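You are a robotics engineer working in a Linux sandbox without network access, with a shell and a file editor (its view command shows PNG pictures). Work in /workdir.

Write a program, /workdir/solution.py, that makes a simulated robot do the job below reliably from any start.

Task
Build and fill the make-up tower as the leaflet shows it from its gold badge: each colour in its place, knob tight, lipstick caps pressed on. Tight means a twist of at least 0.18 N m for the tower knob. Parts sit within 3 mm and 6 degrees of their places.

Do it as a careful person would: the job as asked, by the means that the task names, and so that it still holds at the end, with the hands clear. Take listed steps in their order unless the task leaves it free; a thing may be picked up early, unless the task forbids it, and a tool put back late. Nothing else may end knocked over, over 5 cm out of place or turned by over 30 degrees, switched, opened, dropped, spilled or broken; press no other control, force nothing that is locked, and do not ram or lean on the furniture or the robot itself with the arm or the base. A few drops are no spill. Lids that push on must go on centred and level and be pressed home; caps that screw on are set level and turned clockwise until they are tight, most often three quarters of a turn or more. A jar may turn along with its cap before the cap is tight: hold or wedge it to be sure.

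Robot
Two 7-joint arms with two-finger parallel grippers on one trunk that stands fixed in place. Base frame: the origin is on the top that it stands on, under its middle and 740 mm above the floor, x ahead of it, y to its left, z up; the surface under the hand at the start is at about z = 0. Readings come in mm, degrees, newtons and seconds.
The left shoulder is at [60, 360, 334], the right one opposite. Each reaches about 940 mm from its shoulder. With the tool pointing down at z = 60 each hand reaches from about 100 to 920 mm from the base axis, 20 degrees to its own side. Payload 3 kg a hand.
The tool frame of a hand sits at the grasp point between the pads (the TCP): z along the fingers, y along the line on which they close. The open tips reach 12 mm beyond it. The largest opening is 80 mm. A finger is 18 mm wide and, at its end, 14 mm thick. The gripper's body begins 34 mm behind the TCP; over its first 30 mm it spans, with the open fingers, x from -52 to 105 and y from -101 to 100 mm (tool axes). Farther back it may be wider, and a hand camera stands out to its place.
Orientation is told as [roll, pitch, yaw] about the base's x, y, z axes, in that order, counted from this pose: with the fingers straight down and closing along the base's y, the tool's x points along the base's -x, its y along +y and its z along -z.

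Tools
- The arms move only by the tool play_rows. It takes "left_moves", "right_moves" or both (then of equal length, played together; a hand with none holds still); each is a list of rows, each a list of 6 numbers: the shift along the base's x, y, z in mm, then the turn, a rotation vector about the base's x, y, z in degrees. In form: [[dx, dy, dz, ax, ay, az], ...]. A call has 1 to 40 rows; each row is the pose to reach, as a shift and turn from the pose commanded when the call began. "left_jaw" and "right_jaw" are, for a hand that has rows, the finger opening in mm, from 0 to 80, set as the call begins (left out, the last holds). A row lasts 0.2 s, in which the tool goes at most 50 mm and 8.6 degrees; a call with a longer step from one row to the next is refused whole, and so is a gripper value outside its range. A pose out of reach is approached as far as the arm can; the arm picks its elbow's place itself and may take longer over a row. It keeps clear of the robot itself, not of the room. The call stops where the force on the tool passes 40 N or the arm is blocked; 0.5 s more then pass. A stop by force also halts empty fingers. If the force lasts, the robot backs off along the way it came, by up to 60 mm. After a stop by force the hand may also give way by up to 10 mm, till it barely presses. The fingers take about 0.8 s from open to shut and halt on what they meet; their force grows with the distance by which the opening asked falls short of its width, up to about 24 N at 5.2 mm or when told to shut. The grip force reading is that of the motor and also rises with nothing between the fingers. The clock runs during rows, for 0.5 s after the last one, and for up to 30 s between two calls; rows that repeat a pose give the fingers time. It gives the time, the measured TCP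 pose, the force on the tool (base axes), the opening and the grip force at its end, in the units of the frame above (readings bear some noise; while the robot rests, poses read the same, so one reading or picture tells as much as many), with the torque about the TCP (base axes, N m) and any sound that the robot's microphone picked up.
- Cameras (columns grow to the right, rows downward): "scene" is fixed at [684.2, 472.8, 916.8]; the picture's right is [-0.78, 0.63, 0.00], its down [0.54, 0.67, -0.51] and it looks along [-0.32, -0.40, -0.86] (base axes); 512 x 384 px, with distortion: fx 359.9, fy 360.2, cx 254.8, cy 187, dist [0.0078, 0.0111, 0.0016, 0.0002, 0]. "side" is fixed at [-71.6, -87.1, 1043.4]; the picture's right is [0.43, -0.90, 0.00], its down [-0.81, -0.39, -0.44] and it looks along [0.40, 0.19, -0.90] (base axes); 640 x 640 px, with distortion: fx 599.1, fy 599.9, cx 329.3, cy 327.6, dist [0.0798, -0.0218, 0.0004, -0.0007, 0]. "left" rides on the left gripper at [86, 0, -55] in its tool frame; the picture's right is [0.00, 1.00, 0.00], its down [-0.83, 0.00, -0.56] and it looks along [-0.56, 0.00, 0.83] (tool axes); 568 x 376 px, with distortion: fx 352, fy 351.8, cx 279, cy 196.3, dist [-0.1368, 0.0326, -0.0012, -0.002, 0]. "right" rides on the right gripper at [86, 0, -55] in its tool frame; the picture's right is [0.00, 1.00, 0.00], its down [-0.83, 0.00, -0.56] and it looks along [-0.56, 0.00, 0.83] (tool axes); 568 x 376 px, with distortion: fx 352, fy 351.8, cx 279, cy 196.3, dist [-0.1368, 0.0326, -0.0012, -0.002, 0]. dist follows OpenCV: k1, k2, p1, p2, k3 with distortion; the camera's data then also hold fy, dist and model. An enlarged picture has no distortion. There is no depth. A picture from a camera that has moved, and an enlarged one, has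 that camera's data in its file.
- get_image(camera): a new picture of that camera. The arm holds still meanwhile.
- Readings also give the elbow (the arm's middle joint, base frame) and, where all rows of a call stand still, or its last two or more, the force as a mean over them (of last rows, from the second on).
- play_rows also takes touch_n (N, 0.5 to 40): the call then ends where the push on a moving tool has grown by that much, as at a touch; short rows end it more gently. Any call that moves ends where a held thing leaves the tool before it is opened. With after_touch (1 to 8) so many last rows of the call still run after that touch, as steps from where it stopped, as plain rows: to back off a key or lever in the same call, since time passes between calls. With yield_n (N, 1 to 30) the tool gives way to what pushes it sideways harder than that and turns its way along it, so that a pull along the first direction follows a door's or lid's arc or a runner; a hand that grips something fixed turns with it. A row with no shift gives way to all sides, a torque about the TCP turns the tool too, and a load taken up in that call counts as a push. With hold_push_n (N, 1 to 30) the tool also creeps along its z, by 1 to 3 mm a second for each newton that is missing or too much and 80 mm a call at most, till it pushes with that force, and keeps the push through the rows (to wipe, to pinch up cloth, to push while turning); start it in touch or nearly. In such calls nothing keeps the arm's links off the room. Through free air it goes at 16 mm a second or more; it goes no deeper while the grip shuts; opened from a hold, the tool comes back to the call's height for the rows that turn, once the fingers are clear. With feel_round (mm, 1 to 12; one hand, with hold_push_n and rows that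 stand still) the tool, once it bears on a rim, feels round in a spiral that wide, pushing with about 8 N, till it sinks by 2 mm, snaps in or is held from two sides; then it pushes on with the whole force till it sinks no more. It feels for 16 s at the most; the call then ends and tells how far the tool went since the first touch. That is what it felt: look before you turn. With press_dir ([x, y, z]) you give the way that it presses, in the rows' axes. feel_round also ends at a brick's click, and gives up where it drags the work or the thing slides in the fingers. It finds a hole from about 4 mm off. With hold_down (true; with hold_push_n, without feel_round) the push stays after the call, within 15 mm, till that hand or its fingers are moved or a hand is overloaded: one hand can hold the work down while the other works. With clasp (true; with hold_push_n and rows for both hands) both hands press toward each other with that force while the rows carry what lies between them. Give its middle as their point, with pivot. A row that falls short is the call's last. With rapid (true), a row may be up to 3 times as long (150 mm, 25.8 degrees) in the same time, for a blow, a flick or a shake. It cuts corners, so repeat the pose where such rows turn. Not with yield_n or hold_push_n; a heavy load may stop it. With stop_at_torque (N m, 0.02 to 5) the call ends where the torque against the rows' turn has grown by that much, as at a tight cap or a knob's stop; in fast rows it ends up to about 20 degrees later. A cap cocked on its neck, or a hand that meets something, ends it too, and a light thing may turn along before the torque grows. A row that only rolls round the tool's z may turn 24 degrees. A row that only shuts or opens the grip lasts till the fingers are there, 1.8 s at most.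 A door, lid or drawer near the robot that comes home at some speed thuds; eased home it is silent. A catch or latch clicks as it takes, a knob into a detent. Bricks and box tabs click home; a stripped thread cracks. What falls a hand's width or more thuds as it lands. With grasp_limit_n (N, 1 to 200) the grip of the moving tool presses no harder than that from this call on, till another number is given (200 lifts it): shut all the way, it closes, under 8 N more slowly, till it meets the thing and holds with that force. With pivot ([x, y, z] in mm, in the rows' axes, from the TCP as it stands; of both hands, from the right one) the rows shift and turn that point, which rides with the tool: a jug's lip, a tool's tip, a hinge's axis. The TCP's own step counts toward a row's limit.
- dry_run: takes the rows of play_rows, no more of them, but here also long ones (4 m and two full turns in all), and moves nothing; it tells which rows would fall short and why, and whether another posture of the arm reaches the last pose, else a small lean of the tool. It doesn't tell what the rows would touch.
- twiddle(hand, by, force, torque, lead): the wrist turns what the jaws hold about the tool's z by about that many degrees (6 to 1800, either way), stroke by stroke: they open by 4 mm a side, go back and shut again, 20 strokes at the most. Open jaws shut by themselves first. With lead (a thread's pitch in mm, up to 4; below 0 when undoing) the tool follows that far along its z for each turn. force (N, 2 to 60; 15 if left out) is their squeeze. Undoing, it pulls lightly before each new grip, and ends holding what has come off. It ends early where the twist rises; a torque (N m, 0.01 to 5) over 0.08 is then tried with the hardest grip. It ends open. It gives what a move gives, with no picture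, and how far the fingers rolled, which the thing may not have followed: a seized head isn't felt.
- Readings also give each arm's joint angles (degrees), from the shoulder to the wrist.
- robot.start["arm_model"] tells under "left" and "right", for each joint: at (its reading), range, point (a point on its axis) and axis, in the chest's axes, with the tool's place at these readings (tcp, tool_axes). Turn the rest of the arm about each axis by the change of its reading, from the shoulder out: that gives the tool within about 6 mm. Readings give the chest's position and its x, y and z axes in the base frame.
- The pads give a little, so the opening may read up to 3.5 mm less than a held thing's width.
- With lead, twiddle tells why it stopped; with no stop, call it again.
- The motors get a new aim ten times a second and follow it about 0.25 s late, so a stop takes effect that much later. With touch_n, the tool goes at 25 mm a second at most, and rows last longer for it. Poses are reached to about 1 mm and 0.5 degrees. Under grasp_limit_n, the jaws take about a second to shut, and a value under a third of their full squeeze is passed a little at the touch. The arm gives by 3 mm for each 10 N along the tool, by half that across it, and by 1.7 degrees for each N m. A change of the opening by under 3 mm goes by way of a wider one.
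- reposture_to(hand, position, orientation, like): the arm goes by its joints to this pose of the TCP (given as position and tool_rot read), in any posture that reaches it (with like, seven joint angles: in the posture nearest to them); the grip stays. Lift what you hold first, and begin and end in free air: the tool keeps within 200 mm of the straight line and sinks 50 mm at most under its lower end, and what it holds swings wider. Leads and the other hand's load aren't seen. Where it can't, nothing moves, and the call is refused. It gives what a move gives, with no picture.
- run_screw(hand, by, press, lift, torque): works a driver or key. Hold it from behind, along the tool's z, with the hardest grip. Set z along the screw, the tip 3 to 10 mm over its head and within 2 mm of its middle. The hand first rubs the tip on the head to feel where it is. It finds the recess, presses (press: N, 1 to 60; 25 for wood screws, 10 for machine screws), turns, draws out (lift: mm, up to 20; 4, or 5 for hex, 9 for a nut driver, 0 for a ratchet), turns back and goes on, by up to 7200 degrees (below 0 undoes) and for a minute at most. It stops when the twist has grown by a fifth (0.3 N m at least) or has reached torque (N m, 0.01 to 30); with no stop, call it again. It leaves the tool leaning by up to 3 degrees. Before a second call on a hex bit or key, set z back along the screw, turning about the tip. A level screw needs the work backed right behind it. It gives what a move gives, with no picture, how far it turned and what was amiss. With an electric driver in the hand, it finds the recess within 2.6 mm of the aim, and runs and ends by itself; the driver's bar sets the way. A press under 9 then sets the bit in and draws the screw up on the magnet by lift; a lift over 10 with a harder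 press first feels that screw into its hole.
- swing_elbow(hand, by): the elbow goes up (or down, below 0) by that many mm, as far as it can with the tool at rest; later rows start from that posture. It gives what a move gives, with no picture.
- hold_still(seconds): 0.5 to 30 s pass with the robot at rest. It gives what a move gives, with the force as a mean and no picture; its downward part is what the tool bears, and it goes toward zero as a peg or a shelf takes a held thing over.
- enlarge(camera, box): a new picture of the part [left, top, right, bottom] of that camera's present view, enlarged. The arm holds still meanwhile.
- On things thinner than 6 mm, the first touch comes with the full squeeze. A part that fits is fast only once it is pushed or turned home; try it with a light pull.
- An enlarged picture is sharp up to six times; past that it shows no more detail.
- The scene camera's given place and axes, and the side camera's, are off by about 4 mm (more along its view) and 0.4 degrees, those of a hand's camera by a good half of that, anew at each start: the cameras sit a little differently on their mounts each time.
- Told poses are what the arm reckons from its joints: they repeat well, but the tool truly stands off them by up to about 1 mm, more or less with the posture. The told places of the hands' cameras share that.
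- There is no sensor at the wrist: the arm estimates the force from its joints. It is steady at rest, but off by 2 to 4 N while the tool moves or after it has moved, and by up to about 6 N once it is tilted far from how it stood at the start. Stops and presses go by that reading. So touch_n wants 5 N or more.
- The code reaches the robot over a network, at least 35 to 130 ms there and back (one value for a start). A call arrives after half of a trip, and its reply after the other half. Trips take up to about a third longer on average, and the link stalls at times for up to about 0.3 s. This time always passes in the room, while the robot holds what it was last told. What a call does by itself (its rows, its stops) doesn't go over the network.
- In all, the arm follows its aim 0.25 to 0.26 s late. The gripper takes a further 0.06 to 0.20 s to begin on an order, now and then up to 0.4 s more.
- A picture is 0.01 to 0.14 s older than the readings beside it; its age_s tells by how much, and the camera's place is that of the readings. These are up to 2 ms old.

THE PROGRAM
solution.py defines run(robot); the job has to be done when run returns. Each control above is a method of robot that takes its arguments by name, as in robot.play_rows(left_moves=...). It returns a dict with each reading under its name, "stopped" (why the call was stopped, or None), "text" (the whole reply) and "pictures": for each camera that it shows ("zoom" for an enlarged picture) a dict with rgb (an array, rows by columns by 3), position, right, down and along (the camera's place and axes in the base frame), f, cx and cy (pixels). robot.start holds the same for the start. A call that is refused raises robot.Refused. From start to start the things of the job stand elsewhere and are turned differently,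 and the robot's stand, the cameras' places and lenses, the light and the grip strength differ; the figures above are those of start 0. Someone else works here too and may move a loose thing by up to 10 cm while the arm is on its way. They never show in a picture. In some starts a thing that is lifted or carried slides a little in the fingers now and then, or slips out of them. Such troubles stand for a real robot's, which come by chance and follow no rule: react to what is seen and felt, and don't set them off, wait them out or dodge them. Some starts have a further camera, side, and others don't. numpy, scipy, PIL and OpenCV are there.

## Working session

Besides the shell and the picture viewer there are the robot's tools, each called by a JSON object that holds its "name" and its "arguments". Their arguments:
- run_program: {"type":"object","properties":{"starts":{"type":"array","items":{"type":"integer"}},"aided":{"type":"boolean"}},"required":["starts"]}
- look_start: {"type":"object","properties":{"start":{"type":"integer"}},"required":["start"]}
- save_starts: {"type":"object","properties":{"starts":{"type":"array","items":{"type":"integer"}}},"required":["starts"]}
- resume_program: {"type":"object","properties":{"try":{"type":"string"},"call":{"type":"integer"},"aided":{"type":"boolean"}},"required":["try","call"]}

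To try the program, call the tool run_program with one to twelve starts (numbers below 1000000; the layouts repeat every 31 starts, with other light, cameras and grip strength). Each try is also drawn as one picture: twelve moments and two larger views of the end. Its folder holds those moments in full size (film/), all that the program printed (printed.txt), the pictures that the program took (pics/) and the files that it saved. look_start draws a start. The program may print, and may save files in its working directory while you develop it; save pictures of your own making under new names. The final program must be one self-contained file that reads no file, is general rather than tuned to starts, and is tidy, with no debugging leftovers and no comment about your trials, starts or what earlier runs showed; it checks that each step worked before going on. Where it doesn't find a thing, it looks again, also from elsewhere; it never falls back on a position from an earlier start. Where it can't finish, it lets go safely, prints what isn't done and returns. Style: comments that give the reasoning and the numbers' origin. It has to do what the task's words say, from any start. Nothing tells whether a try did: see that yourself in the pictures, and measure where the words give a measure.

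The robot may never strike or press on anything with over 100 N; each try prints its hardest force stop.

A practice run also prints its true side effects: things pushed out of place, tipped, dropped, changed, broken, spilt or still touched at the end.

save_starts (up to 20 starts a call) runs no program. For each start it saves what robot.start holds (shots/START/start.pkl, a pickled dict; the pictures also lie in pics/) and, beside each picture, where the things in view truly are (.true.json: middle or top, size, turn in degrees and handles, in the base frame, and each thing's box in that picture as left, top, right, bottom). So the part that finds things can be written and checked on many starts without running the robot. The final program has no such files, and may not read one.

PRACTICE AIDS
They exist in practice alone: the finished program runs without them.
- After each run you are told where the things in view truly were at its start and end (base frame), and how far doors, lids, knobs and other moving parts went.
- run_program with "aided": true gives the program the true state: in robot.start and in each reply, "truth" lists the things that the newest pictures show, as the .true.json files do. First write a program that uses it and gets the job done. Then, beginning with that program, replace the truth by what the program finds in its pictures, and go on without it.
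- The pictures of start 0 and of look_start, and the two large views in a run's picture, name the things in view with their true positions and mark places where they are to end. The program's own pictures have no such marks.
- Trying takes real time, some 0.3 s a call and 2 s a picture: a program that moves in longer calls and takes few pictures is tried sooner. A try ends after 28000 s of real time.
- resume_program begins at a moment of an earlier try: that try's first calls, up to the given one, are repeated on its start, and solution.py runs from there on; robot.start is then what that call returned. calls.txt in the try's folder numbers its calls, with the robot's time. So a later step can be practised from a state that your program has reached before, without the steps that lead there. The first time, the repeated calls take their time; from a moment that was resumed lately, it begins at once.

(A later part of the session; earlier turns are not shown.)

View /workdir/dev/m.png

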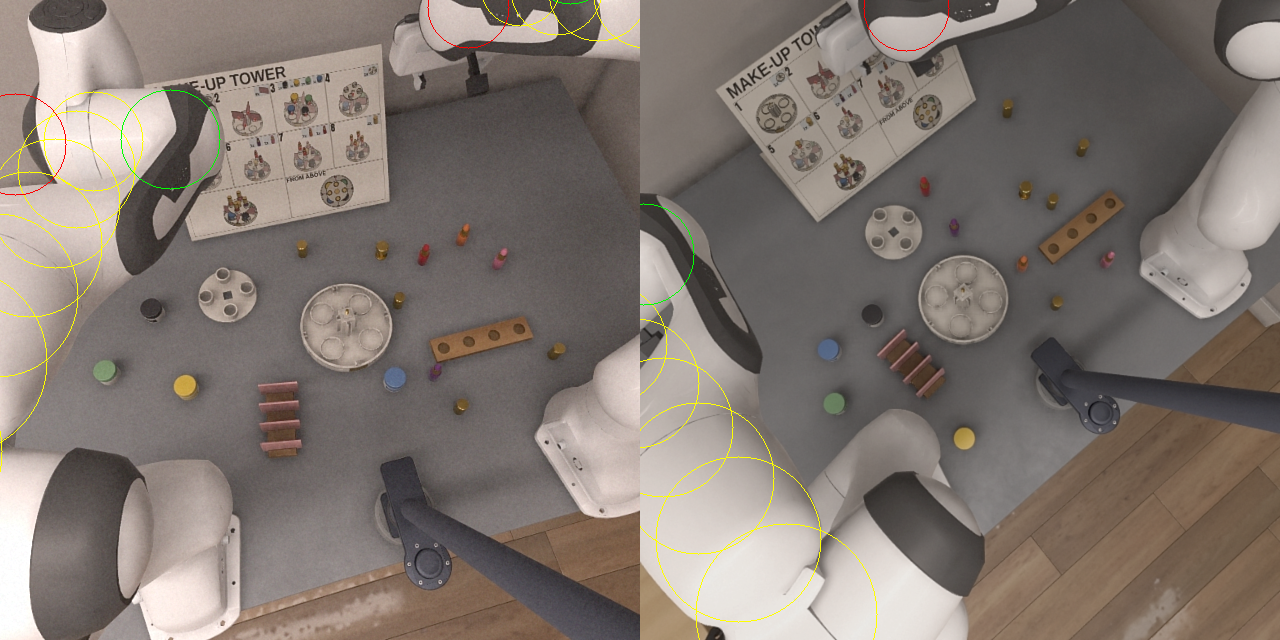

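```bash
cd /workdir; ls; wc -l src/*.py dev/*.py; cat src/a_base.py src/b_parts.py
```

```text
dev
pics
runs
shots
solution.py
src
start0
   172 src/a_base.py
    33 src/b_parts.py
   397 src/c_vision.py
   133 src/d_arm.py
   146 src/e_rig.py
   293 src/f_scene.py
   353 src/g_job.py
     6 dev/blind.py
    11 dev/build.py
    14 dev/calls.py
    26 dev/col.py
    20 dev/common.py
   408 dev/f_job_old.py
    51 dev/harness.py
    37 dev/k0.py
    14 dev/k1.py
    37 dev/lib0.py
    16 dev/m2.py
    37 dev/m3.py
    18 dev/m4.py
    34 dev/m5.py
    59 dev/meas.py
    16 dev/mk.py
    10 dev/mkstate.py
   125 dev/mock.py
     9 dev/mont.py
    10 dev/ov.py
    42 dev/rep.py
    15 dev/room.py
    13 dev/see.py
    32 dev/survey0.py
    13 dev/t1.py
     9 dev/t10.py
    15 dev/t11.py
    14 dev/t12.py
    15 dev/t13.py
    27 dev/t14.py
    14 dev/t15.py
     7 dev/t2.py
    15 dev/t3.py
    10 dev/t4.py
    11 dev/t5.py
     9 dev/t6.py
    32 dev/t7.py
    12 dev/t8.py
    14 dev/t9.py
    40 dev/x1.py
    38 dev/x2.py
    44 dev/x3.py
    53 dev/x4.py
    24 dev/xc.py
  3003 total
"""Builds and fills the make-up tower with two arms and their hand cameras."""
import itertools
from collections import namedtuple
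from contextlib import suppress
from copy import copy

import cv2
import numpy as np
from scipy.spatial.transform import Rotation

HANDS = ("left", "right")


class Trouble(Exception):
    """A step did not work out; whoever catches it tries again or gives up."""


class OutOfReach(Trouble):
    """A way was turned down before the arm moved."""


class Lost(Trouble):
    """A thing is no longer where it was."""

    def __init__(self, thing):
        super().__init__(f"the {NAMES.get(thing.kind, thing.kind)} isn't where it was")
        self.thing = thing


# ---------------------------------------------------------------- poses and solids
# Poses are 4 x 4 matrices. Lengths are in mm, angles in degrees.

def shift(x=0.0, y=0.0, z=0.0):
    pose = np.eye(4)
    pose[:3, 3] = x, y, z
    return pose


def turn(x=0.0, y=0.0, z=0.0):
    """The turn by this rotation vector."""
    pose = np.eye(4)
    pose[:3, :3] = Rotation.from_rotvec([x, y, z], degrees=True).as_matrix()
    return pose


def inverse(pose):
    return np.linalg.inv(pose)


def carried(pose, points):
    """The points, given in the pose's frame, in the outer frame."""
    return np.asarray(points, float) @ pose[:3, :3].T + pose[:3, 3]


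def difference(start, goal):
    """Shift and rotation vector from start to goal, in the outer axes."""
    spin = Rotation.from_matrix(goal[:3, :3] @ start[:3, :3].T)
    return np.r_[goal[:3, 3] - start[:3, 3], spin.as_rotvec(degrees=True)]


def nudged(pose, change):
    """The counterpart of difference: the pose after that shift and turn."""
    moved = turn(*change[3:]) @ pose
    moved[:3, 3] = pose[:3, 3] + change[:3]
    return moved


def heading(pose):
    return np.degrees(np.arctan2(pose[1, 0], pose[0, 0]))


def slant(pose):
    """The angle between the pose's z and the vertical."""
    return np.degrees(np.arccos(np.clip(pose[2, 2], -1, 1)))


def apart(a, b):
    """The level distance between two poses."""
    return np.linalg.norm(a[:2, 3] - b[:2, 3])


def unit(vectors):
    return vectors / (np.linalg.norm(vectors, axis=-1, keepdims=True) + 1e-12)


# A box, or a cylinder along its z. A cylinder may have a bore and a rounded upper edge.
Solid = namedtuple("Solid", "pose half paint round bore fillet", defaults=(False, 0.0, 0.0))


def cylinder(radius, low, high, paint=None, x=0.0, y=0.0, bore=0.0, fillet=0.0):
    half = np.array([radius, radius, (high - low) / 2])
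    return Solid(shift(x, y, (low + high) / 2), half, paint, True, bore, fillet)


def box(xs, ys, zs, paint=None):
    spans = np.array([xs, ys, zs], float)
    return Solid(shift(*spans.mean(1)), np.abs(spans[:, 1] - spans[:, 0]) / 2, paint)


def placed(pose, solids):
    return [solid._replace(pose=pose @ solid.pose) for solid in solids]


def fourfold(solids):
    return [solid for k in range(4) for solid in placed(turn(z=90 * k), solids)]


def distance(points, solid):
    """From each point to the solid's surface, below zero inside it."""
    local = (points - solid.pose[:3, 3]) @ solid.pose[:3, :3]
    if solid.round:
        radius = np.hypot(local[..., 0], local[..., 1])
        wall = np.maximum(radius - solid.half[0], solid.bore - radius if solid.bore else -np.inf)
        out = np.stack([wall, np.abs(local[..., 2]) - solid.half[2]], -1)
    else:
        out = np.abs(local) - solid.half
    return np.linalg.norm(np.maximum(out, 0), axis=-1) + np.minimum(out.max(-1), 0)


def clearance(centres, radii, solids, enough=40.0):
    """The least gap between balls (the last but one axis) and solids, up to `enough`."""
    gap = np.full(centres.shape[:-2], enough)
    each = centres.reshape(-1, *centres.shape[-2:])
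    low, high = each.min(0) - radii[:, None] - enough, each.max(0) + radii[:, None] + enough
    for solid in solids:
        extent = np.abs(solid.pose[:3, :3]) @ solid.half
        middle = solid.pose[:3, 3]
        near = ((middle + extent > low) & (middle - extent < high)).all(1)
        if near.any():
            gap = np.minimum(gap, (distance(centres[..., near, :], solid) - radii[near]).min(-1))
    return gap


def round_span(start, rays, radius):
    """Where rays enter and leave an endless cylinder about the z axis."""
    square = rays[:, 0] ** 2 + rays[:, 1] ** 2 + 1e-12
    middle = -(rays[:, :2] @ start[:2]) / square
    half = middle ** 2 - (start[:2] @ start[:2] - radius ** 2) / square
    half = np.where(half > 0, np.sqrt(np.abs(half)), -np.inf)
    return middle - half, middle + half


def cast(origin, rays, solids):
    """For each ray, the number of the first solid that it meets (or -1) and the normal there."""
    depth, which = np.full(len(rays), np.inf), np.full(len(rays), -1)
    normals = np.tile([0.0, 0.0, 1.0], (len(rays), 1))
    for number, solid in enumerate(solids):
        towards = solid.pose[:3, 3] - origin
        along = rays @ towards
        near = np.flatnonzero(towards @ towards - along * np.abs(along) < solid.half @ solid.half)
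        if not len(near):
            continue
        start, local = -towards @ solid.pose[:3, :3], rays[near] @ solid.pose[:3, :3] + 1e-12
        enter = (-np.sign(local) * solid.half - start) / local
        leave = (np.sign(local) * solid.half - start) / local
        if solid.round:
            enter[:, 1] = -np.inf
            enter[:, 0], leave[:, 0] = round_span(start, local, solid.half[0])
        face, first, last = enter.argmax(1), enter.max(1), leave.min(1)
        normal = -np.eye(3)[face] * np.sign(local)
        if solid.round:
            inside = np.zeros(len(near), bool)
            if solid.bore:
                opens, closes = round_span(start, local, solid.bore)
                inside = (opens < first) & (first < closes)
                first = np.where(inside, closes, first)
            outward = unit((start + np.clip(first, 0, 1e4)[:, None] * local) * [1, 1, 0])
            normal = np.where(inside[:, None], -outward, np.where(face[:, None] == 0, outward, normal))
        hit = (0 < first) & (first < last) & (first < depth[near])
        depth[near[hit]], which[near[hit]] = first[hit], number
        normals[near[hit]] = normal[hit] @ solid.pose[:3, :3].T
    return which, normals, depth


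# ---------------------------------------------------------------- the things
# Sizes are measured in close pictures. Each thing's frame lies at the middle of its foot.

POTS = ("black", "yellow", "green", "blue")
LIPSTICKS = ("purple", "pink", "orange", "red")
NAMES = {**{colour: colour + " pot" for colour in POTS}, **{colour: colour + " lipstick" for colour in LIPSTICKS}}
FLOOR, DECK = 14.0, 70.0  # the heights on which the fins and pots, and the tray, come to rest
RING, SOCKET, FIN_MIDDLE = 53.2, 39.8, 48.0  # distances from the tower's axis

JAR = [cylinder(15, 0, 3), cylinder(18.8, 3, 23, "white")]  # a pot without its lid; the foot is rounded
SHAPES = {
    "base": [cylinder(83, 0, FLOOR, "white"), cylinder(87, 1.4, 24.2, "white", bore=83),
             box((-13, 13), (-13, 13), (FLOOR, DECK), "white"), box((-8, 8), (-8, 8), (DECK, 74.6), "white"),
             cylinder(3, 74.6, 90, "gold"),
             *fourfold([cylinder(23, FLOOR, 19, "white", RING / 2 ** 0.5, RING / 2 ** 0.5, bore=20.3),
                        *[box((13, 19), (1.75 * side, 4.75 * side), (FLOOR, 66), "white") for side in (-1, 1)],
                        *[box((76, 83), (1.75 * side, 4.75 * side), (FLOOR, 26), "white") for side in (-1, 1)]])],
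    "fin": [box((-34, 34), (-1.5, 1.5), (0, 55), "fin")],
    "tray": [cylinder(56.5, 0, 6, "white", bore=11.9),
             *fourfold([box((8.35, 12), (-12, 12), (0, 6), "white"),
                        cylinder(13.9, 6, 22, "white", SOCKET, bore=10.8)])],
    "knob": [cylinder(12.5, 0, 3.5, "gold"), cylinder(8, 3.5, 18, "gold"), cylinder(13, 18, 36, "gold", fillet=2.5)],
    "cap": [cylinder(10.3, 0, 37, "gold", fillet=0.5)],
    **{colour: [*JAR, cylinder(19.6, 23, 33, colour, fillet=1.5)] for colour in POTS},
    **{colour: [cylinder(10, 0, 34, colour), cylinder(7.5, 34, 52, "gold"), cylinder(6, 52, 62, colour, fillet=4)]
       for colour in LIPSTICKS},
    "black": [*JAR, cylinder(19.6, 23, 32.9, "black", fillet=1.5), cylinder(19.6, 32.9, 33, "shine", fillet=1.5)],
    "leaflet": placed(turn(y=-60), [box((0, 300), (-215, 215), (-6, 6))]),
    "fin rack": [box((-20, 20), (-60, 60), (0, 15), "dark wood")],
    "wooden rack": [box((-95, 95), (-22, 22), (0, 15), "wood")],
}
```

```bash
cd /workdir; cat src/d_arm.py src/e_rig.py
```

```text
# ---------------------------------------------------------------- the arms

DOWN = np.diag([-1.0, 1.0, -1.0, 1.0])  # the tool's axes at roll, pitch and yaw zero
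CAMERA = shift(86, 0, -55) @ turn(y=-34.18) @ turn(z=90)  # the hand camera in the tool frame, as told
PAD = 3.5  # the pads run from 5 behind the TCP to 12 beyond it; this is their middle

# The post between the arms with its foot and bracket, measured in pictures.
POST = [cylinder(50, 0, 50), cylinder(44, 50, 88), box((-125, 72), (-26, 26), (88, 104)),
        cylinder(27, 104, 118, None, -98), cylinder(16, 104, 1200)]


def tool_pose(position, yaw, lean=0.0):
    """Fingers down; a lean above zero lifts the camera's side of the hand."""
    return shift(*position) @ turn(z=yaw) @ turn(y=lean) @ DOWN


def beads(start, end, count, radius):
    return np.c_[np.linspace(start, end, count), np.full(count, radius)]


def hand_balls(opening):
    """Balls (x, y, z, radius) in the tool frame that fill the gripper.

    A finger is 14 thick at its pad and flares to 26 at 21 behind the TCP.
    """
    balls = [beads((x, -89, -46), (x, 89, -46), 15, 12) for x in (-8, 8)]
    balls += [beads((0, -72, -72), (0, 72, -72), 7, 30), beads((0, -72, -122), (0, 72, -122), 2, 22),
              beads((-39, 0, -57), (-39, 0, -76), 2, 16), beads((88, 0, -64), (88, 0, -64), 1, 22),
              beads((40, 0, -86), (60, 0, -78), 2, 10), beads((0, 0, -128), (0, 0, -215), 3, 47)]
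    for side, x in itertools.product((-1, 1), (-7, 0, 7)):
        tip, knuckle = side * (opening / 2 + 12), side * (opening / 2 + 24)
        balls += [beads((x, tip, 10), (1.1 * x, knuckle, -21), 6, 2),
                  beads((x, side * (opening / 2 + 2), 10), (1.1 * x, knuckle, -30), 2, 2)]
    return np.vstack(balls)


class Arm:
    """The kinematics and bulk of one arm, from the model that the robot tells."""

    def __init__(self, model, chest):
        self.at = np.array(model["at"], float)
        self.low, self.high = np.array(model["range"], float).T
        self.points = carried(chest, model["point"])
        self.axes = unit(np.array(model["axis"]) @ chest[:3, :3].T)
        self.tool_at = shift(*carried(chest, model["tcp"]))
        axes = chest[:3, :3] @ np.array(model["tool_axes"]).T
        self.tool_at[:3, :3] = Rotation.from_matrix(axes).as_matrix()
        self.shoulder = shoulder = self.points[0]
        upper, elbow, wrist = self.points[2:5]
        forearm = wrist + self.axes[4] * ((elbow - wrist) @ self.axes[4])
        # The links are tubes of some 115 across; the joints' housings stand out along their axes.
        links = {1: [beads(shoulder - 72 * self.axes[1], shoulder + 72 * self.axes[1], 3, 58)],
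                 2: [beads(shoulder, upper, 6, 60)[1:]],
                 3: [beads(elbow - 55 * self.axes[3], elbow + 55 * self.axes[3], 3, 58)],
                 4: [beads(forearm, wrist, 7, 56)[:-1]],
                 5: [beads(wrist - 75 * self.axes[5], wrist + 75 * self.axes[5], 3, 52)]}
        self.link_of = np.concatenate([[k] * len(b) for k, rows in links.items() for b in rows])
        self.link_balls = np.vstack([b for rows in links.values() for b in rows])
        x, y = shoulder[:2]
        self.foot = [cylinder(74, 0, 25, None, x, y), cylinder(64, 25, 140, None, x, y),
                     cylinder(57, 140, 390, None, x, y),
                     box((x - 155, x), (y - 95, y + 95), (0, 25)), box((x - 130, x), (y - 65, y + 65), (25, 110))]

    def links(self, joints):
        """For rows of joint angles, how each link has moved from the model's posture."""
        angles = np.radians(joints - self.at)
        step = np.tile(np.eye(4), (len(joints), 1, 1))
        moves = [step.copy()]
        for axis, point, angle in zip(self.axes, self.points, angles.T):
            step[:, :3, :3] = Rotation.from_rotvec(angle[:, None] * axis).as_matrix()
            step[:, :3, 3] = point - step[:, :3, :3] @ point
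            moves.append(moves[-1] @ step)
        return np.stack(moves, 1)

    def tool(self, joints):
        return self.links(joints)[:, 7] @ self.tool_at

    def balls(self, joints, in_hand):
        """Centres and radii of the links' balls, followed by those given in the tool frame."""
        links = self.links(joints)
        moves = links[:, self.link_of]
        on_arm = np.einsum("nbij,bj->nbi", moves[..., :3, :3], self.link_balls[:, :3]) + moves[..., :3, 3]
        tool = links[:, 7] @ self.tool_at
        on_tool = in_hand[:, :3] @ tool[:, :3, :3].transpose(0, 2, 1) + tool[:, None, :3, 3]
        return np.concatenate([on_arm, on_tool], 1), np.r_[self.link_balls[:, 3], in_hand[:, 3]]

    def slack(self, joints):
        """How far the joints are from their nearest end."""
        return np.minimum(joints - self.low, self.high - joints).min(-1)

    def solve(self, poses, joints, rounds=40, wrap=True):
        """Joint angles for the poses by damped least squares from these, and which are reached."""
        joints = np.array(joints, float)
        low, high = self.low + 1.5, self.high - 1.5
        middle = (low[6] + high[6]) / 2
        low[6], high[6] = -np.inf, np.inf  # the last joint is wrapped into its range afterwards
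        for k in range(rounds + 1):
            links = self.links(joints)
            tool = links[:, 7] @ self.tool_at
            spin = Rotation.from_matrix(poses[:, :3, :3] @ tool[:, :3, :3].transpose(0, 2, 1))
            error = np.c_[(poses[:, :3, 3] - tool[:, :3, 3]) / 300, spin.as_rotvec()]
            if k == rounds:
                break
            axes = np.einsum("nkij,kj->nki", links[:, :7, :3, :3], self.axes)
            points = np.einsum("nkij,kj->nki", links[:, :7, :3, :3], self.points) + links[:, :7, :3, 3]
            slopes = np.concatenate([np.cross(axes, tool[:, None, :3, 3] - points) / 300, axes], 2)
            # The spare freedom keeps the elbow up and eases joints out of the last 15 degrees of their range.
            wish = np.radians(np.maximum(low + 15 - joints, 0) - np.maximum(joints - high + 15, 0))
            wish[:, 2] -= np.radians(joints[:, 2]) / 2
            wish *= 0.3 * (k < rounds - 4)
            # A joint that is pressed against its end leaves the work to the others.
            pull = np.einsum("nki,ni->nk", slopes, error)
            slopes[((joints <= low) & (pull < 0)) | ((joints >= high) & (pull > 0))] = 0
            rest = error - np.einsum("nki,nk->ni", slopes, wish)
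            square = slopes.transpose(0, 2, 1) @ slopes + 1e-3 * np.eye(6)
            step = wish + (slopes @ np.linalg.solve(square, rest[..., None]))[..., 0]
            step *= np.minimum(1, 0.4 / (np.abs(step).max(1, keepdims=True) + 1e-9))
            joints = np.clip(joints + np.degrees(step), low, high)
        if wrap:
            joints[:, 6] = (joints[:, 6] - middle + 180) % 360 - 180 + middle
        return joints, (np.linalg.norm(error, axis=1) < 1 / 300) & (self.slack(joints) > 1)

    def seeds(self, poses):
        """Starting angles: elbow up, and swung round to face each pose."""
        towards = poses[:, :3, 3] - 150 * poses[:, :3, 2] - self.shoulder
        joints = np.tile([0.0, 10, 0, 130, 0, 50, 0], (len(poses), 1))
        joints[:, 0] += np.degrees(np.arctan2(towards[:, 1], towards[:, 0])) * self.axes[0, 2]
        # The last joint starts so that the hand is already turned the right way round.
        reached = self.tool(joints)
        spin = Rotation.from_matrix(reached[:, :3, :3].transpose(0, 2, 1) @ poses[:, :3, :3]).as_quat()
        joints[:, 6] += np.degrees(2 * np.arctan2(spin[:, 2], spin[:, 3])) * (self.axes[6] @ self.tool_at[:3, 2])
        return joints


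# ---------------------------------------------------------------- driving a hand

TRAVEL = 210.0  # the TCP's height on the way: a fin hangs 43 below it, and the full tower is 147 high
HOVER = 80.0  # this far over a thing the hand camera has it in the middle of its picture
EMPTY = 1.2  # a smaller opening holds nothing: a fin, the thinnest thing, reads 2.4
TABLE = box((-2000, 2000), (-2000, 2000), (-50, 0))


def raised(pose, height=TRAVEL):
    return shift(z=max(0, height - pose[2, 3])) @ pose


def paced(poses, step=45.0, angle=7.5):
    """Rows at an even pace along a string of poses. A row may go 50 mm and turn 8.6 degrees."""
    changes = np.array([difference(a, b) for a, b in zip(poses, poses[1:])])
    lengths = np.maximum(np.linalg.norm(changes[:, :3], axis=1) / step, np.linalg.norm(changes[:, 3:], axis=1) / angle)
    ends = np.cumsum(lengths + 1e-9)
    marks = np.linspace(0, ends[-1], int(ends[-1]) + 2)[1:]
    legs = np.minimum(np.searchsorted(ends, marks), len(ends) - 1)
    return [nudged(poses[k + 1], changes[k] * (mark - ends[k]) / (lengths[k] + 1e-9)) for k, mark in zip(legs, marks)]


class Hand:
    """One arm with its gripper, its camera and what it holds."""

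    def __init__(self, robot, name):
        chest = shift(*robot.start["chest position"])
        chest[:3, :3] = np.array(robot.start["chest axes"]).T
        self.robot, self.name, self.arm = robot, name, Arm(robot.start["arm_model"][name], chest)
        self.side = 1 if name == "left" else -1
        self.mount = np.eye(4)  # how the camera sits off its told place
        self.greys, self.offsets = [], []
        self.load = self.held = None  # the thing in the fingers, and its pose in the tool frame
        # High up before its own shoulder, a hand is out of the other one's way.
        self.rest = tool_pose((360, 440 * self.side, 560), 0)
        self.resting = self.bulk(self.arm.solve(self.rest[None], self.arm.seeds(self.rest[None]))[0][0])
        self.aim, self.readings = np.eye(4), 0
        self.read(robot.start)

    def read(self, reply):
        """Takes in the readings. The arm repeats more finely than they tell, so its aim follows their mean."""
        self.pose = shift(*reply[self.name + "_position"])
        self.pose[:3, :3] = Rotation.from_euler("xyz", reply[self.name + "_tool_rot"], degrees=True).as_matrix()
        self.pose = self.pose @ DOWN
        self.joints = np.array(reply[self.name + "_joint angles"], float)
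        self.width = reply[self.name + "_width"]
        self.force, self.torque = (np.array(reply[self.name + key]) for key in ("_force", "_ft_torque"))
        off = difference(self.aim, self.pose)
        lost = reply["stopped"] or np.linalg.norm(off[:3]) > 2.5 or np.linalg.norm(off[3:]) > 1.5
        self.readings = 1 if lost else min(self.readings + 1, 6)
        self.aim = nudged(self.aim, off / self.readings)
        self.heard = reply.get("heard")
        if self.load and self.width < EMPTY:
            dropped, self.load = self.load, None
            dropped.pose = self.pose @ self.held
            note("DROPPED", dropped.kind, dropped.pose, reply["stopped"], self.heard)
            raise Lost(dropped)
        if self.load:
            self.load.pose = self.pose @ self.held

    def rows(self, poses):
        return {self.name + "_moves": [difference(self.aim, pose).tolist() for pose in poses]}

    def play(self, poses, jaw=None, **options):
        """Goes through the poses and tells why it stopped, if it did."""
        if jaw is not None:
            options[self.name + "_jaw"] = float(jaw)
        while poses:
            # A call has 40 rows at most, and its rotation vectors have to stay under half a turn.
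            turns = np.array([np.linalg.norm(difference(self.aim, pose)[3:]) for pose in poses[:40]])
            count = np.argmax(np.r_[turns, 180] > 160)
            reply = self.robot.play_rows(**self.rows(poses[:count]), **options)
            self.aim, poses = poses[count - 1], poses[count:]
            self.read(reply)
            if reply["stopped"]:
                return reply["stopped"]
            poses = poses and paced([self.aim, poses[0]], 48, 8.2) + poses[1:]
            options.pop(self.name + "_jaw", None)
        return None

    def line(self, *goals, step=45.0, **options):
        """Straight from goal to goal."""
        legs = zip([self.aim, *goals], goals)
        return self.play([pose for leg in legs for pose in paced(leg, step)], **options)

    def jaws(self, opening, **options):
        self.play([self.aim], opening, **options)

    def can_follow(self, poses):
        """Whether the robot itself finds all of these poses in reach."""
        poses = poses[::-max(3, len(poses) // 39 + 1)][::-1]
        return "fall short" not in self.robot.dry_run(**self.rows(poses))["text"]

    def bulk(self, joints):
        """The arm as solids, for the other one to keep off."""
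        centres, radii = self.arm.balls(joints[None], beads((0, 0, -30), (0, 0, -200), 3, 105))
        return [cylinder(r, z - r, z + r, None, x, y) for (x, y, z), r in zip(centres[0], radii)] + self.arm.foot

    def look(self):
        """A new picture. The colour cast belongs to the camera, the brightness to each picture."""
        data = self.robot.get_image(camera=self.name)["pictures"][self.name]
        grey = table_grey(data["rgb"])
        self.greys.append(grey / grey.mean())
        # The cast is taken from the first pictures, which show mostly table.
        grey = np.median(self.greys[:5], 0) * grey.mean()
        # The camera's told place is steadier than the readings, but stands off them by a fixed shift.
        tool = camera_pose(data) @ inverse(CAMERA)
        self.offsets.append(self.pose[:3, 3] - tool[:3, 3])
        self.pose = shift(*np.mean(self.offsets, 0)) @ tool
        if self.load:
            self.load.pose = self.pose @ self.held
        half = self.width / 2
        fingers = [solid for side in (-1, 1)
                   for solid in (box((-10.5, 10.5), (side * (half - 1.5), side * (half + 15)), (-7, 11)),
                                 box((-12, 12), (side * (half + 2), side * (half + 28)), (-40, -5)))]
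        riders = placed(self.pose, fingers) + (self.load.solids() if self.load else [])
        return Picture(data, grey, self.pose @ CAMERA @ self.mount, riders)

    def calibrate(self, pictures):
        """Finds the camera's true place on its mount from the open fingers, and corrects the pictures.

        The black pads show two sure edges: the tip, and the seam to the white finger. Their places
        are means over many pictures. The unpainted boxes keep all other edges out of the fit.
        """
        pads, fingers = [], []
        for side in (-1, 1):
            inner, groove, seam, outer = side * (self.width / 2 + np.array([0, 3.5, 9.4, 14]))
            pads.append(box((0, 9), (groove, seam), (-3, 9.3), "pad"))
            fingers += [box((0, 9), (seam, outer), (-3, 9.3), "white"), box((-9, 9.1), (inner, groove), (-3, 9.4)),
                        box((-9, 9.1), (inner, outer), (-9, -3))]
        changes = []
        for picture in pictures:
            tool, bare = picture.camera @ inverse(CAMERA), picture.without(len(picture.riders))
            mount = fit([bare], pads, tool, placed(tool, fingers), (0,) * 6, reaches=(7, 4, 2, 1, 0.7),
                        camera_spread=(2, 2, 3, 0.1, 0.1, 0.15))[1]
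            changes.append(difference(np.eye(4), mount))
        self.mount = nudged(np.eye(4), np.median(changes, 0))
        for picture in pictures:
            picture.camera = picture.camera @ self.mount


def camera_at(position, yaw, lean):
    """The tool pose that has the hand camera at this position."""
    return tool_pose(position, yaw, lean) @ shift(*-CAMERA[:3, 3])
```

```bash
cd /workdir; cat src/f_scene.py
```

```text
# ---------------------------------------------------------------- keeping track of the things

class Thing:
    """Something on the table, in a hand, or on another thing: in the fin rack or in the tower."""

    def __init__(self, kind, pose, on=None):
        self.kind, self.pose, self.shape, self.on = kind, pose, SHAPES[kind], on

    def solids(self):
        return placed(self.pose, self.shape)

    def root(self):
        return self.on.root() if self.on else self


# What to look for, plain things first: each hides its part of the pictures from the later ones.
# `period` is the turn after which it looks the same; `least` lies between the matches of the thing
# itself and those of its look-alikes.
Sought = namedtuple("Sought", "count paint period least")
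SOUGHT = {"tray": Sought(1, "white", 90, 0.25), "fin rack": Sought(1, "fin", 180, 0.25),
          "wooden rack": Sought(1, "wood", 180, 0.6), **{colour: Sought(1, colour, 0, 0.4) for colour in POTS[1:]},
          **{colour: Sought(1, colour, 0, 0.12) for colour in LIPSTICKS[::-1]},
          "knob": Sought(1, "gold", 0, 0.3), "cap": Sought(4, "gold", 0, 0.35), "black": Sought(1, "black", 0, 0.5),
          "fin": Sought(4, "fin", 180, 0.25), "base": Sought(1, "white", 90, 0.2)}
IN_RACK = [shift(0, 34 * k, 4) for k in (-1.5, -0.5, 0.5, 1.5)]
FULL_RACK = SHAPES["fin rack"] + [solid for slot in IN_RACK for solid in placed(slot, SHAPES["fin"])]
# Camera position, yaw and lean for the left hand; with their mirror images they cover the table.
VIEWS = [((440, 350, 480), 0, 34), ((400, 30, 480), 0, 24), ((230, 110, 450), 0, 38),
         ((250, 170, 430), -10, 62), ((240, 420, 450), 0, 40)]
OTHER_VIEWS = [((420, 520, 430), 30, 30), ((480, 200, 430), 0, 10), ((330, 60, 400), -40, 34),
               ((200, 130, 380), 30, 55), ((260, 560, 400), -20, 40)]


class Scene:
    """The two hands and all that is known to be round them."""

    def __init__(self, robot):
        self.hands = [Hand(robot, name) for name in HANDS]
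        self.things, self.base = [], None
        self.refused = []  # hands and poses that the robot found out of reach
        self.doubted = []  # things that a closer look didn't bear out

    def all(self, kind):
        return [thing for thing in self.things if thing.kind == kind]

    def others(self, *skipped):
        """The solids that stand on the table."""
        skipped = [*skipped, *[hand.load for hand in self.hands]]
        return [*POST, *[solid for hand in self.hands for solid in hand.arm.foot],
                *[solid for thing in self.things if thing not in skipped for solid in thing.solids()]]

    def other(self, hand):
        return self.hands[hand is self.hands[0]]

    # ------------------------------------------------------------ moving through free air

    def costs(self, hand, tools, ways, opening, skipped=None):
        """For each tool pose, how awkward it is to come down to it along its way; inf if it can't be done."""
        costs = np.full(len(tools), np.inf)
        stations = np.repeat(tools[:, None], 7, 1)
        stations[..., :3, 3] += np.array([0, 10, 22, 36, 55, HOVER, HOVER])[:, None] * ways[:, None]
        stations[:, -1, 2, 3] = np.maximum(stations[:, -1, 2, 3], TRAVEL)
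        balls, solids = hand_balls(opening), [TABLE, *self.others(skipped)]
        centres = balls[:, :3] @ stations[..., :3, :3].swapaxes(-1, -2) + stations[..., None, :3, 3]
        gaps = clearance(centres, balls[:, 3], solids, 12).min(1)
        free = (gaps > 0.5) & (np.linalg.norm(tools[:, :2, 3] - hand.arm.shoulder[:2], axis=1) < 900)
        for other, tool in self.refused:
            free &= (other is not hand) | (np.abs(tools - tool)[:, :3].max(1) > [0.1, 0.1, 0.1, 8]).any(1)
        if free.any():
            poses = stations[free][:, [0, -2, -1]].reshape(-1, 4, 4)
            joints, reached = hand.arm.solve(poses, hand.arm.seeds(poses), 25)
            centres, radii = hand.arm.balls(joints, balls[balls[:, 3] > 20])
            tall = POST[-1:] + [solid for leaflet in self.all("leaflet") for solid in leaflet.solids()]
            room = np.minimum(clearance(centres[:, 11:], radii[11:], self.other(hand).resting, 70) - 20,
                              clearance(centres[:, 11:], radii[11:], tall, 50))
            slack = np.where(reached & (room > 10), hand.arm.slack(joints), -np.inf).reshape(-1, 3).min(1)
            rolled = np.ptp(joints[:, 6].reshape(-1, 3), axis=1) > 90
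            costs[free] = (10 / gaps[free] + np.maximum(20 - slack, 0) / 8 + np.where(rolled, np.inf, 0)
                           + np.maximum(40 - room.reshape(-1, 3).min(1), 0) / 15)
        return costs

    def route(self, hand, goal):
        """Rows up, across and down to the goal. Across, the joints turn evenly, which keeps them in range."""
        arm, ends = hand.arm, np.array([raised(hand.aim), raised(goal)])
        home = tool_pose((380, 280 * hand.side, 380), 0)[None]
        seeds = np.r_[[hand.joints], arm.seeds(np.r_[ends[1:], home])]
        (start, end, home), reached = arm.solve(np.r_[ends, home], seeds)
        if not reached[1]:
            return []
        tall = POST + self.other(hand).bulk(self.other(hand).joints)
        solids, balls = self.others() + tall, hand_balls(80)
        best = None
        vias = [[]] + [[np.r_[q, (start[6] + end[6]) * share / 2 + home[6] * (1 - share)]]
                       for q in (home[:6], (start + end + home)[:6] / 3) for share in (1, 0.5)]
        for via in vias + [[np.r_[home[:6], start[6]], np.r_[home[:6], end[6]]]]:
            knots = [start, *via, end]
            joints = np.vstack([np.linspace(a, b, 40) for a, b in zip(knots, knots[1:])])
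            poses = np.array([raised(pose) for pose in arm.tool(joints)])
            centres, radii = arm.balls(arm.solve(poses[::2], joints[::2], 6, False)[0], balls)
            links = len(arm.link_balls)
            gaps = np.minimum(clearance(centres[:, links:], radii[links:], solids),
                              clearance(centres[:, 12:links], radii[12:links], tall))
            # The ends may be close to something; the way between them should be no closer.
            short = min(25, gaps[0] - 2, gaps[-1] - 2) - gaps.min()
            if best is None or short < best[0]:
                best = short, gaps.min(), poses
            if short <= 0:
                break
        if best[1] < 3:
            return []
        return [*paced([hand.aim, ends[0]]), *paced([ends[0], *best[2][1:-1], ends[1]]), *paced([ends[1], goal])]

    def way_to(self, hand, goal, then=()):
        """The rows to the goal, once the robot has agreed to them and to the further poses."""
        self.park(self.other(hand))
        rows = self.route(hand, goal)
        if not rows or then and not hand.can_follow([*rows, *then]):
            self.refused.append((hand, [goal, *then][-1]))
            raise OutOfReach(f"the {hand.name} hand has no way there")
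        return rows

    def go(self, hand, goal, then=()):
        stopped = hand.play(self.way_to(hand, goal, then), None if hand.load else 80)
        if stopped or np.abs(difference(hand.pose, goal)).max() > 6:
            self.refused.append((hand, [goal, *then][-1]))
            raise Trouble(f"the {hand.name} hand didn't arrive ({stopped})")

    def park(self, hand):
        if np.abs(difference(hand.pose, hand.rest)).max() > 10:
            hand.play(self.route(hand, hand.rest))

    # ------------------------------------------------------------ looking

    def overview(self, hand, views):
        pictures = []
        for (x, y, z), yaw, lean in views:
            view = camera_at((x, y * hand.side, z), yaw * hand.side, lean)
            with suppress(OutOfReach):
                self.go(hand, view, [view] * (views is not VIEWS))
                pictures.append(hand.look())
        return pictures

    def views_round(self, pose, height):
        """Yields pictures of a place from one side after the other, for as long as they are asked for."""
        views = np.array([shift(*pose[:2, 3]) @ turn(z=yaw) @ camera_at((-190, 0, height), 0, 0)
                          for yaw in range(-120, 181, 60)])
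        able = {hand: self.costs(hand, views, np.zeros((len(views), 3)), 80) < 3 for hand in self.hands}
        wanted = np.ones(len(views), bool)
        for hand in sorted(self.hands, key=lambda hand: (bool(hand.load), -able[hand].sum())):
            for k in np.flatnonzero(able[hand] & wanted):
                with suppress(OutOfReach):
                    self.go(hand, views[k], [views[k]])
                    wanted[k] = False
                    yield hand.look()

    def ever_wider(self, pose):
        """Yields sets of pictures: round the place, if one is given, and then of the whole table."""
        if pose is not None:
            yield list(itertools.islice(self.views_round(pose, 320), 3))
        for views in (VIEWS, OTHER_VIEWS):
            yield [picture for hand in self.hands for picture in self.overview(hand, views)]

    def survey(self):
        """Finds the leaflet, which is in the arms' way, then the base, all loose things and the badge."""
        pictures = []
        for views in (VIEWS, OTHER_VIEWS):
            for hand in self.hands:
                new = self.overview(hand, views)
                if views is VIEWS:
                    hand.calibrate(new)
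                pictures += new
            overview = Overview(pictures)
            leaflet = overview.leaflet()
            self.things = [] if leaflet is None else [Thing("leaflet", leaflet)]
            found = overview.find(SHAPES["base"][:2], "white", [np.eye(4)], self.others(), 3)
            note("base", leaflet, found)
            if self.things and found and found[0][0] > SOUGHT["base"].least:
                self.base = Thing("base", found[0][1])
                self.things.append(self.base)
                self.find_missing(pictures)
                self.find_badge()
                return
        raise Trouble("the base wasn't found" if self.things else "the leaflet wasn't found")

    def outfit(self, thing):
        """The shape of a thing with the fins that stand in it, and all other solids. Pink edges are the surest."""
        parts = [thing] + [fin for fin in self.all("fin") if fin.on is thing]
        return [solid for part in parts for solid in placed(inverse(thing.pose), part.solids())], self.others(*parts)

    def find_badge(self):
        """Turns the base's frame to the badge, which is outside the rim in line with one of the slots."""
        base, pictures = self.base, []
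        patch = np.array([turn(z=angle)[:3, 0] * 88 + [0, 0, z] for angle in range(-7, 8, 2) for z in (8, 12, 16)])
        for picture in self.views_round(base.pose, 225):
            pictures.append(picture)
            if len(pictures) < 2:
                continue
            others = self.others(*[thing for thing in self.things if thing.root() is base])
            pose = fit(pictures, base.shape[:2], base.pose, others, reaches=(8, 4, 2))[0]
            shape = self.outfit(base)[0]
            pose = settle(pictures[-3:], shape, [pose @ turn(z=yaw) for yaw in range(0, 360 if shape[len(base.shape):] else 90, 3)], 2, others, 2)
            scores = np.zeros(4)
            for k, view in itertools.product(range(4), pictures):
                points = carried(pose @ turn(z=90 * k), patch)
                shown = view.shows(points, others + placed(pose, base.shape))
                if unit(view.camera[:3, 3] - points[0]) @ (pose @ turn(z=90 * k))[:3, 0] > 0.2 and shown.mean() > 0.4:
                    scores[k] = max(scores[k], likeness(view.at(view.pixels(points[shown])[None]), "gold").mean())
            note("badge", pose, scores, match(pictures, shape, pose, others))
            # The badge shows as 0.7 or more, the bare rim as next to nothing.
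            if scores.max() > 0.35 + np.sort(scores)[-2]:
                self.move(base, pose @ turn(z=90 * scores.argmax()))
                return
        raise Trouble("the badge wasn't found")

    def find_missing(self, pictures):
        overview = Overview(pictures)
        for kind, (count, paint, period, least) in SOUGHT.items():
            if len(self.all(kind)) == count:
                continue
            shape = FULL_RACK if kind == "fin rack" else SHAPES[kind]
            poses = [turn(z=yaw) for yaw in range(0, period or 1, 4)]
            found = overview.find(shape, paint, poses, self.others(), 8 if paint in ("gold", "black") else 4)
            note(kind, found[:count + 1 - len(self.all(kind))])
            found = [(score - 0.15 * sum(t.kind == kind and apart(t.pose, pose) < 8 for t in self.doubted), pose)
                     for score, pose in found]
            for score, pose in sorted(found, key=lambda item: -item[0]):
                known = self.all(kind)
                if score > least and len(known) < count and all(apart(pose, thing.pose) > 15 for thing in known):
                    self.things.append(Thing(kind, pose))
                    if kind == "fin rack":
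                        self.things += [Thing("fin", pose @ slot, self.things[-1]) for slot in IN_RACK]

    def look_for(self, kind, near=None):
        """Looks till one more thing of this kind is known."""
        known = len(self.all(kind))
        for pictures in self.ever_wider(near):
            self.find_missing(pictures)
            if len(self.all(kind)) > known:
                return
        raise Trouble(f"the {NAMES.get(kind, kind)} wasn't found")

    def find_again(self, lost):
        """Finds a thing that isn't where it was. The tower and the fin rack move with all that is on them."""
        root = lost.root()
        if root.kind in ("base", "fin rack"):
            parts = [thing for thing in self.things if thing.root() is root]
            shape = [solid for part in parts for solid in placed(inverse(root.pose), part.solids())]
            others = self.others(*parts)
            for pictures in self.ever_wider(root.pose):
                pictures, pose = nearest(pictures, root.pose, 3), root.pose
                # It may have gone 100 mm. What shows of it changes on the way, hence the steps.
                for radius, step, yaws in ((115, 5, range(-40, 41, 10)), (30, 3, range(-45, 46, 5))):
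                    pose = search(pictures, shape, [pose @ turn(z=yaw) for yaw in yaws], disc(radius, step), others, step)
                pose = settle(pictures, shape, [pose], 6, others)
                score = match(pictures, shape, pose, others) or 0
                note("again", root.kind, difference(root.pose, pose), score)
                if score > SOUGHT[root.kind].least:
                    self.move(root, pose)
                    break
            else:
                raise Trouble(f"the {root.kind} wasn't found again")
            if root is self.base:
                return self.find_badge()
            if (match(pictures, lost.shape, lost.pose, self.others(lost), "fin") or 0) > SOUGHT["fin"].least:
                return None
        self.things.remove(lost)
        self.doubted.append(lost)
        return self.look_for(lost.kind, lost.pose)

    def locate(self, thing, pictures, radius):
        """The thing's pose near the known one, and how well the newest picture shows it there."""
        shape, others = self.outfit(thing)
        # The arm's own error in height, up to 1 mm, would shift what it sees aslant; so the height is fitted too.
        pose = settle(pictures, shape, [thing.pose], radius, others, 1.5, (10, 10, 0.6, 0, 0, 5))
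        score = match(pictures[-1:], shape, pose, others, SOUGHT[thing.kind].paint) or 0
        note("locate", thing.kind, difference(thing.pose, pose), score)
        pose[2, 3] = thing.pose[2, 3]
        return pose, score

    def confirm(self, thing, pictures, radius):
        """Brings the pose of a thing, or of the tower that it is part of, up to date."""
        pose, score = self.locate(thing, pictures, radius)
        if score < SOUGHT[thing.kind].least:
            raise Lost(thing)
        self.move(thing, pose)

    def move(self, thing, pose):
        """A fin has play in the rack; all else moves with what it is on, and what is on it."""
        change = pose @ inverse(thing.pose)
        for part in [thing] if thing.kind == "fin" else [t for t in self.things if t.root() is thing.root()]:
            part.pose = change @ part.pose
```

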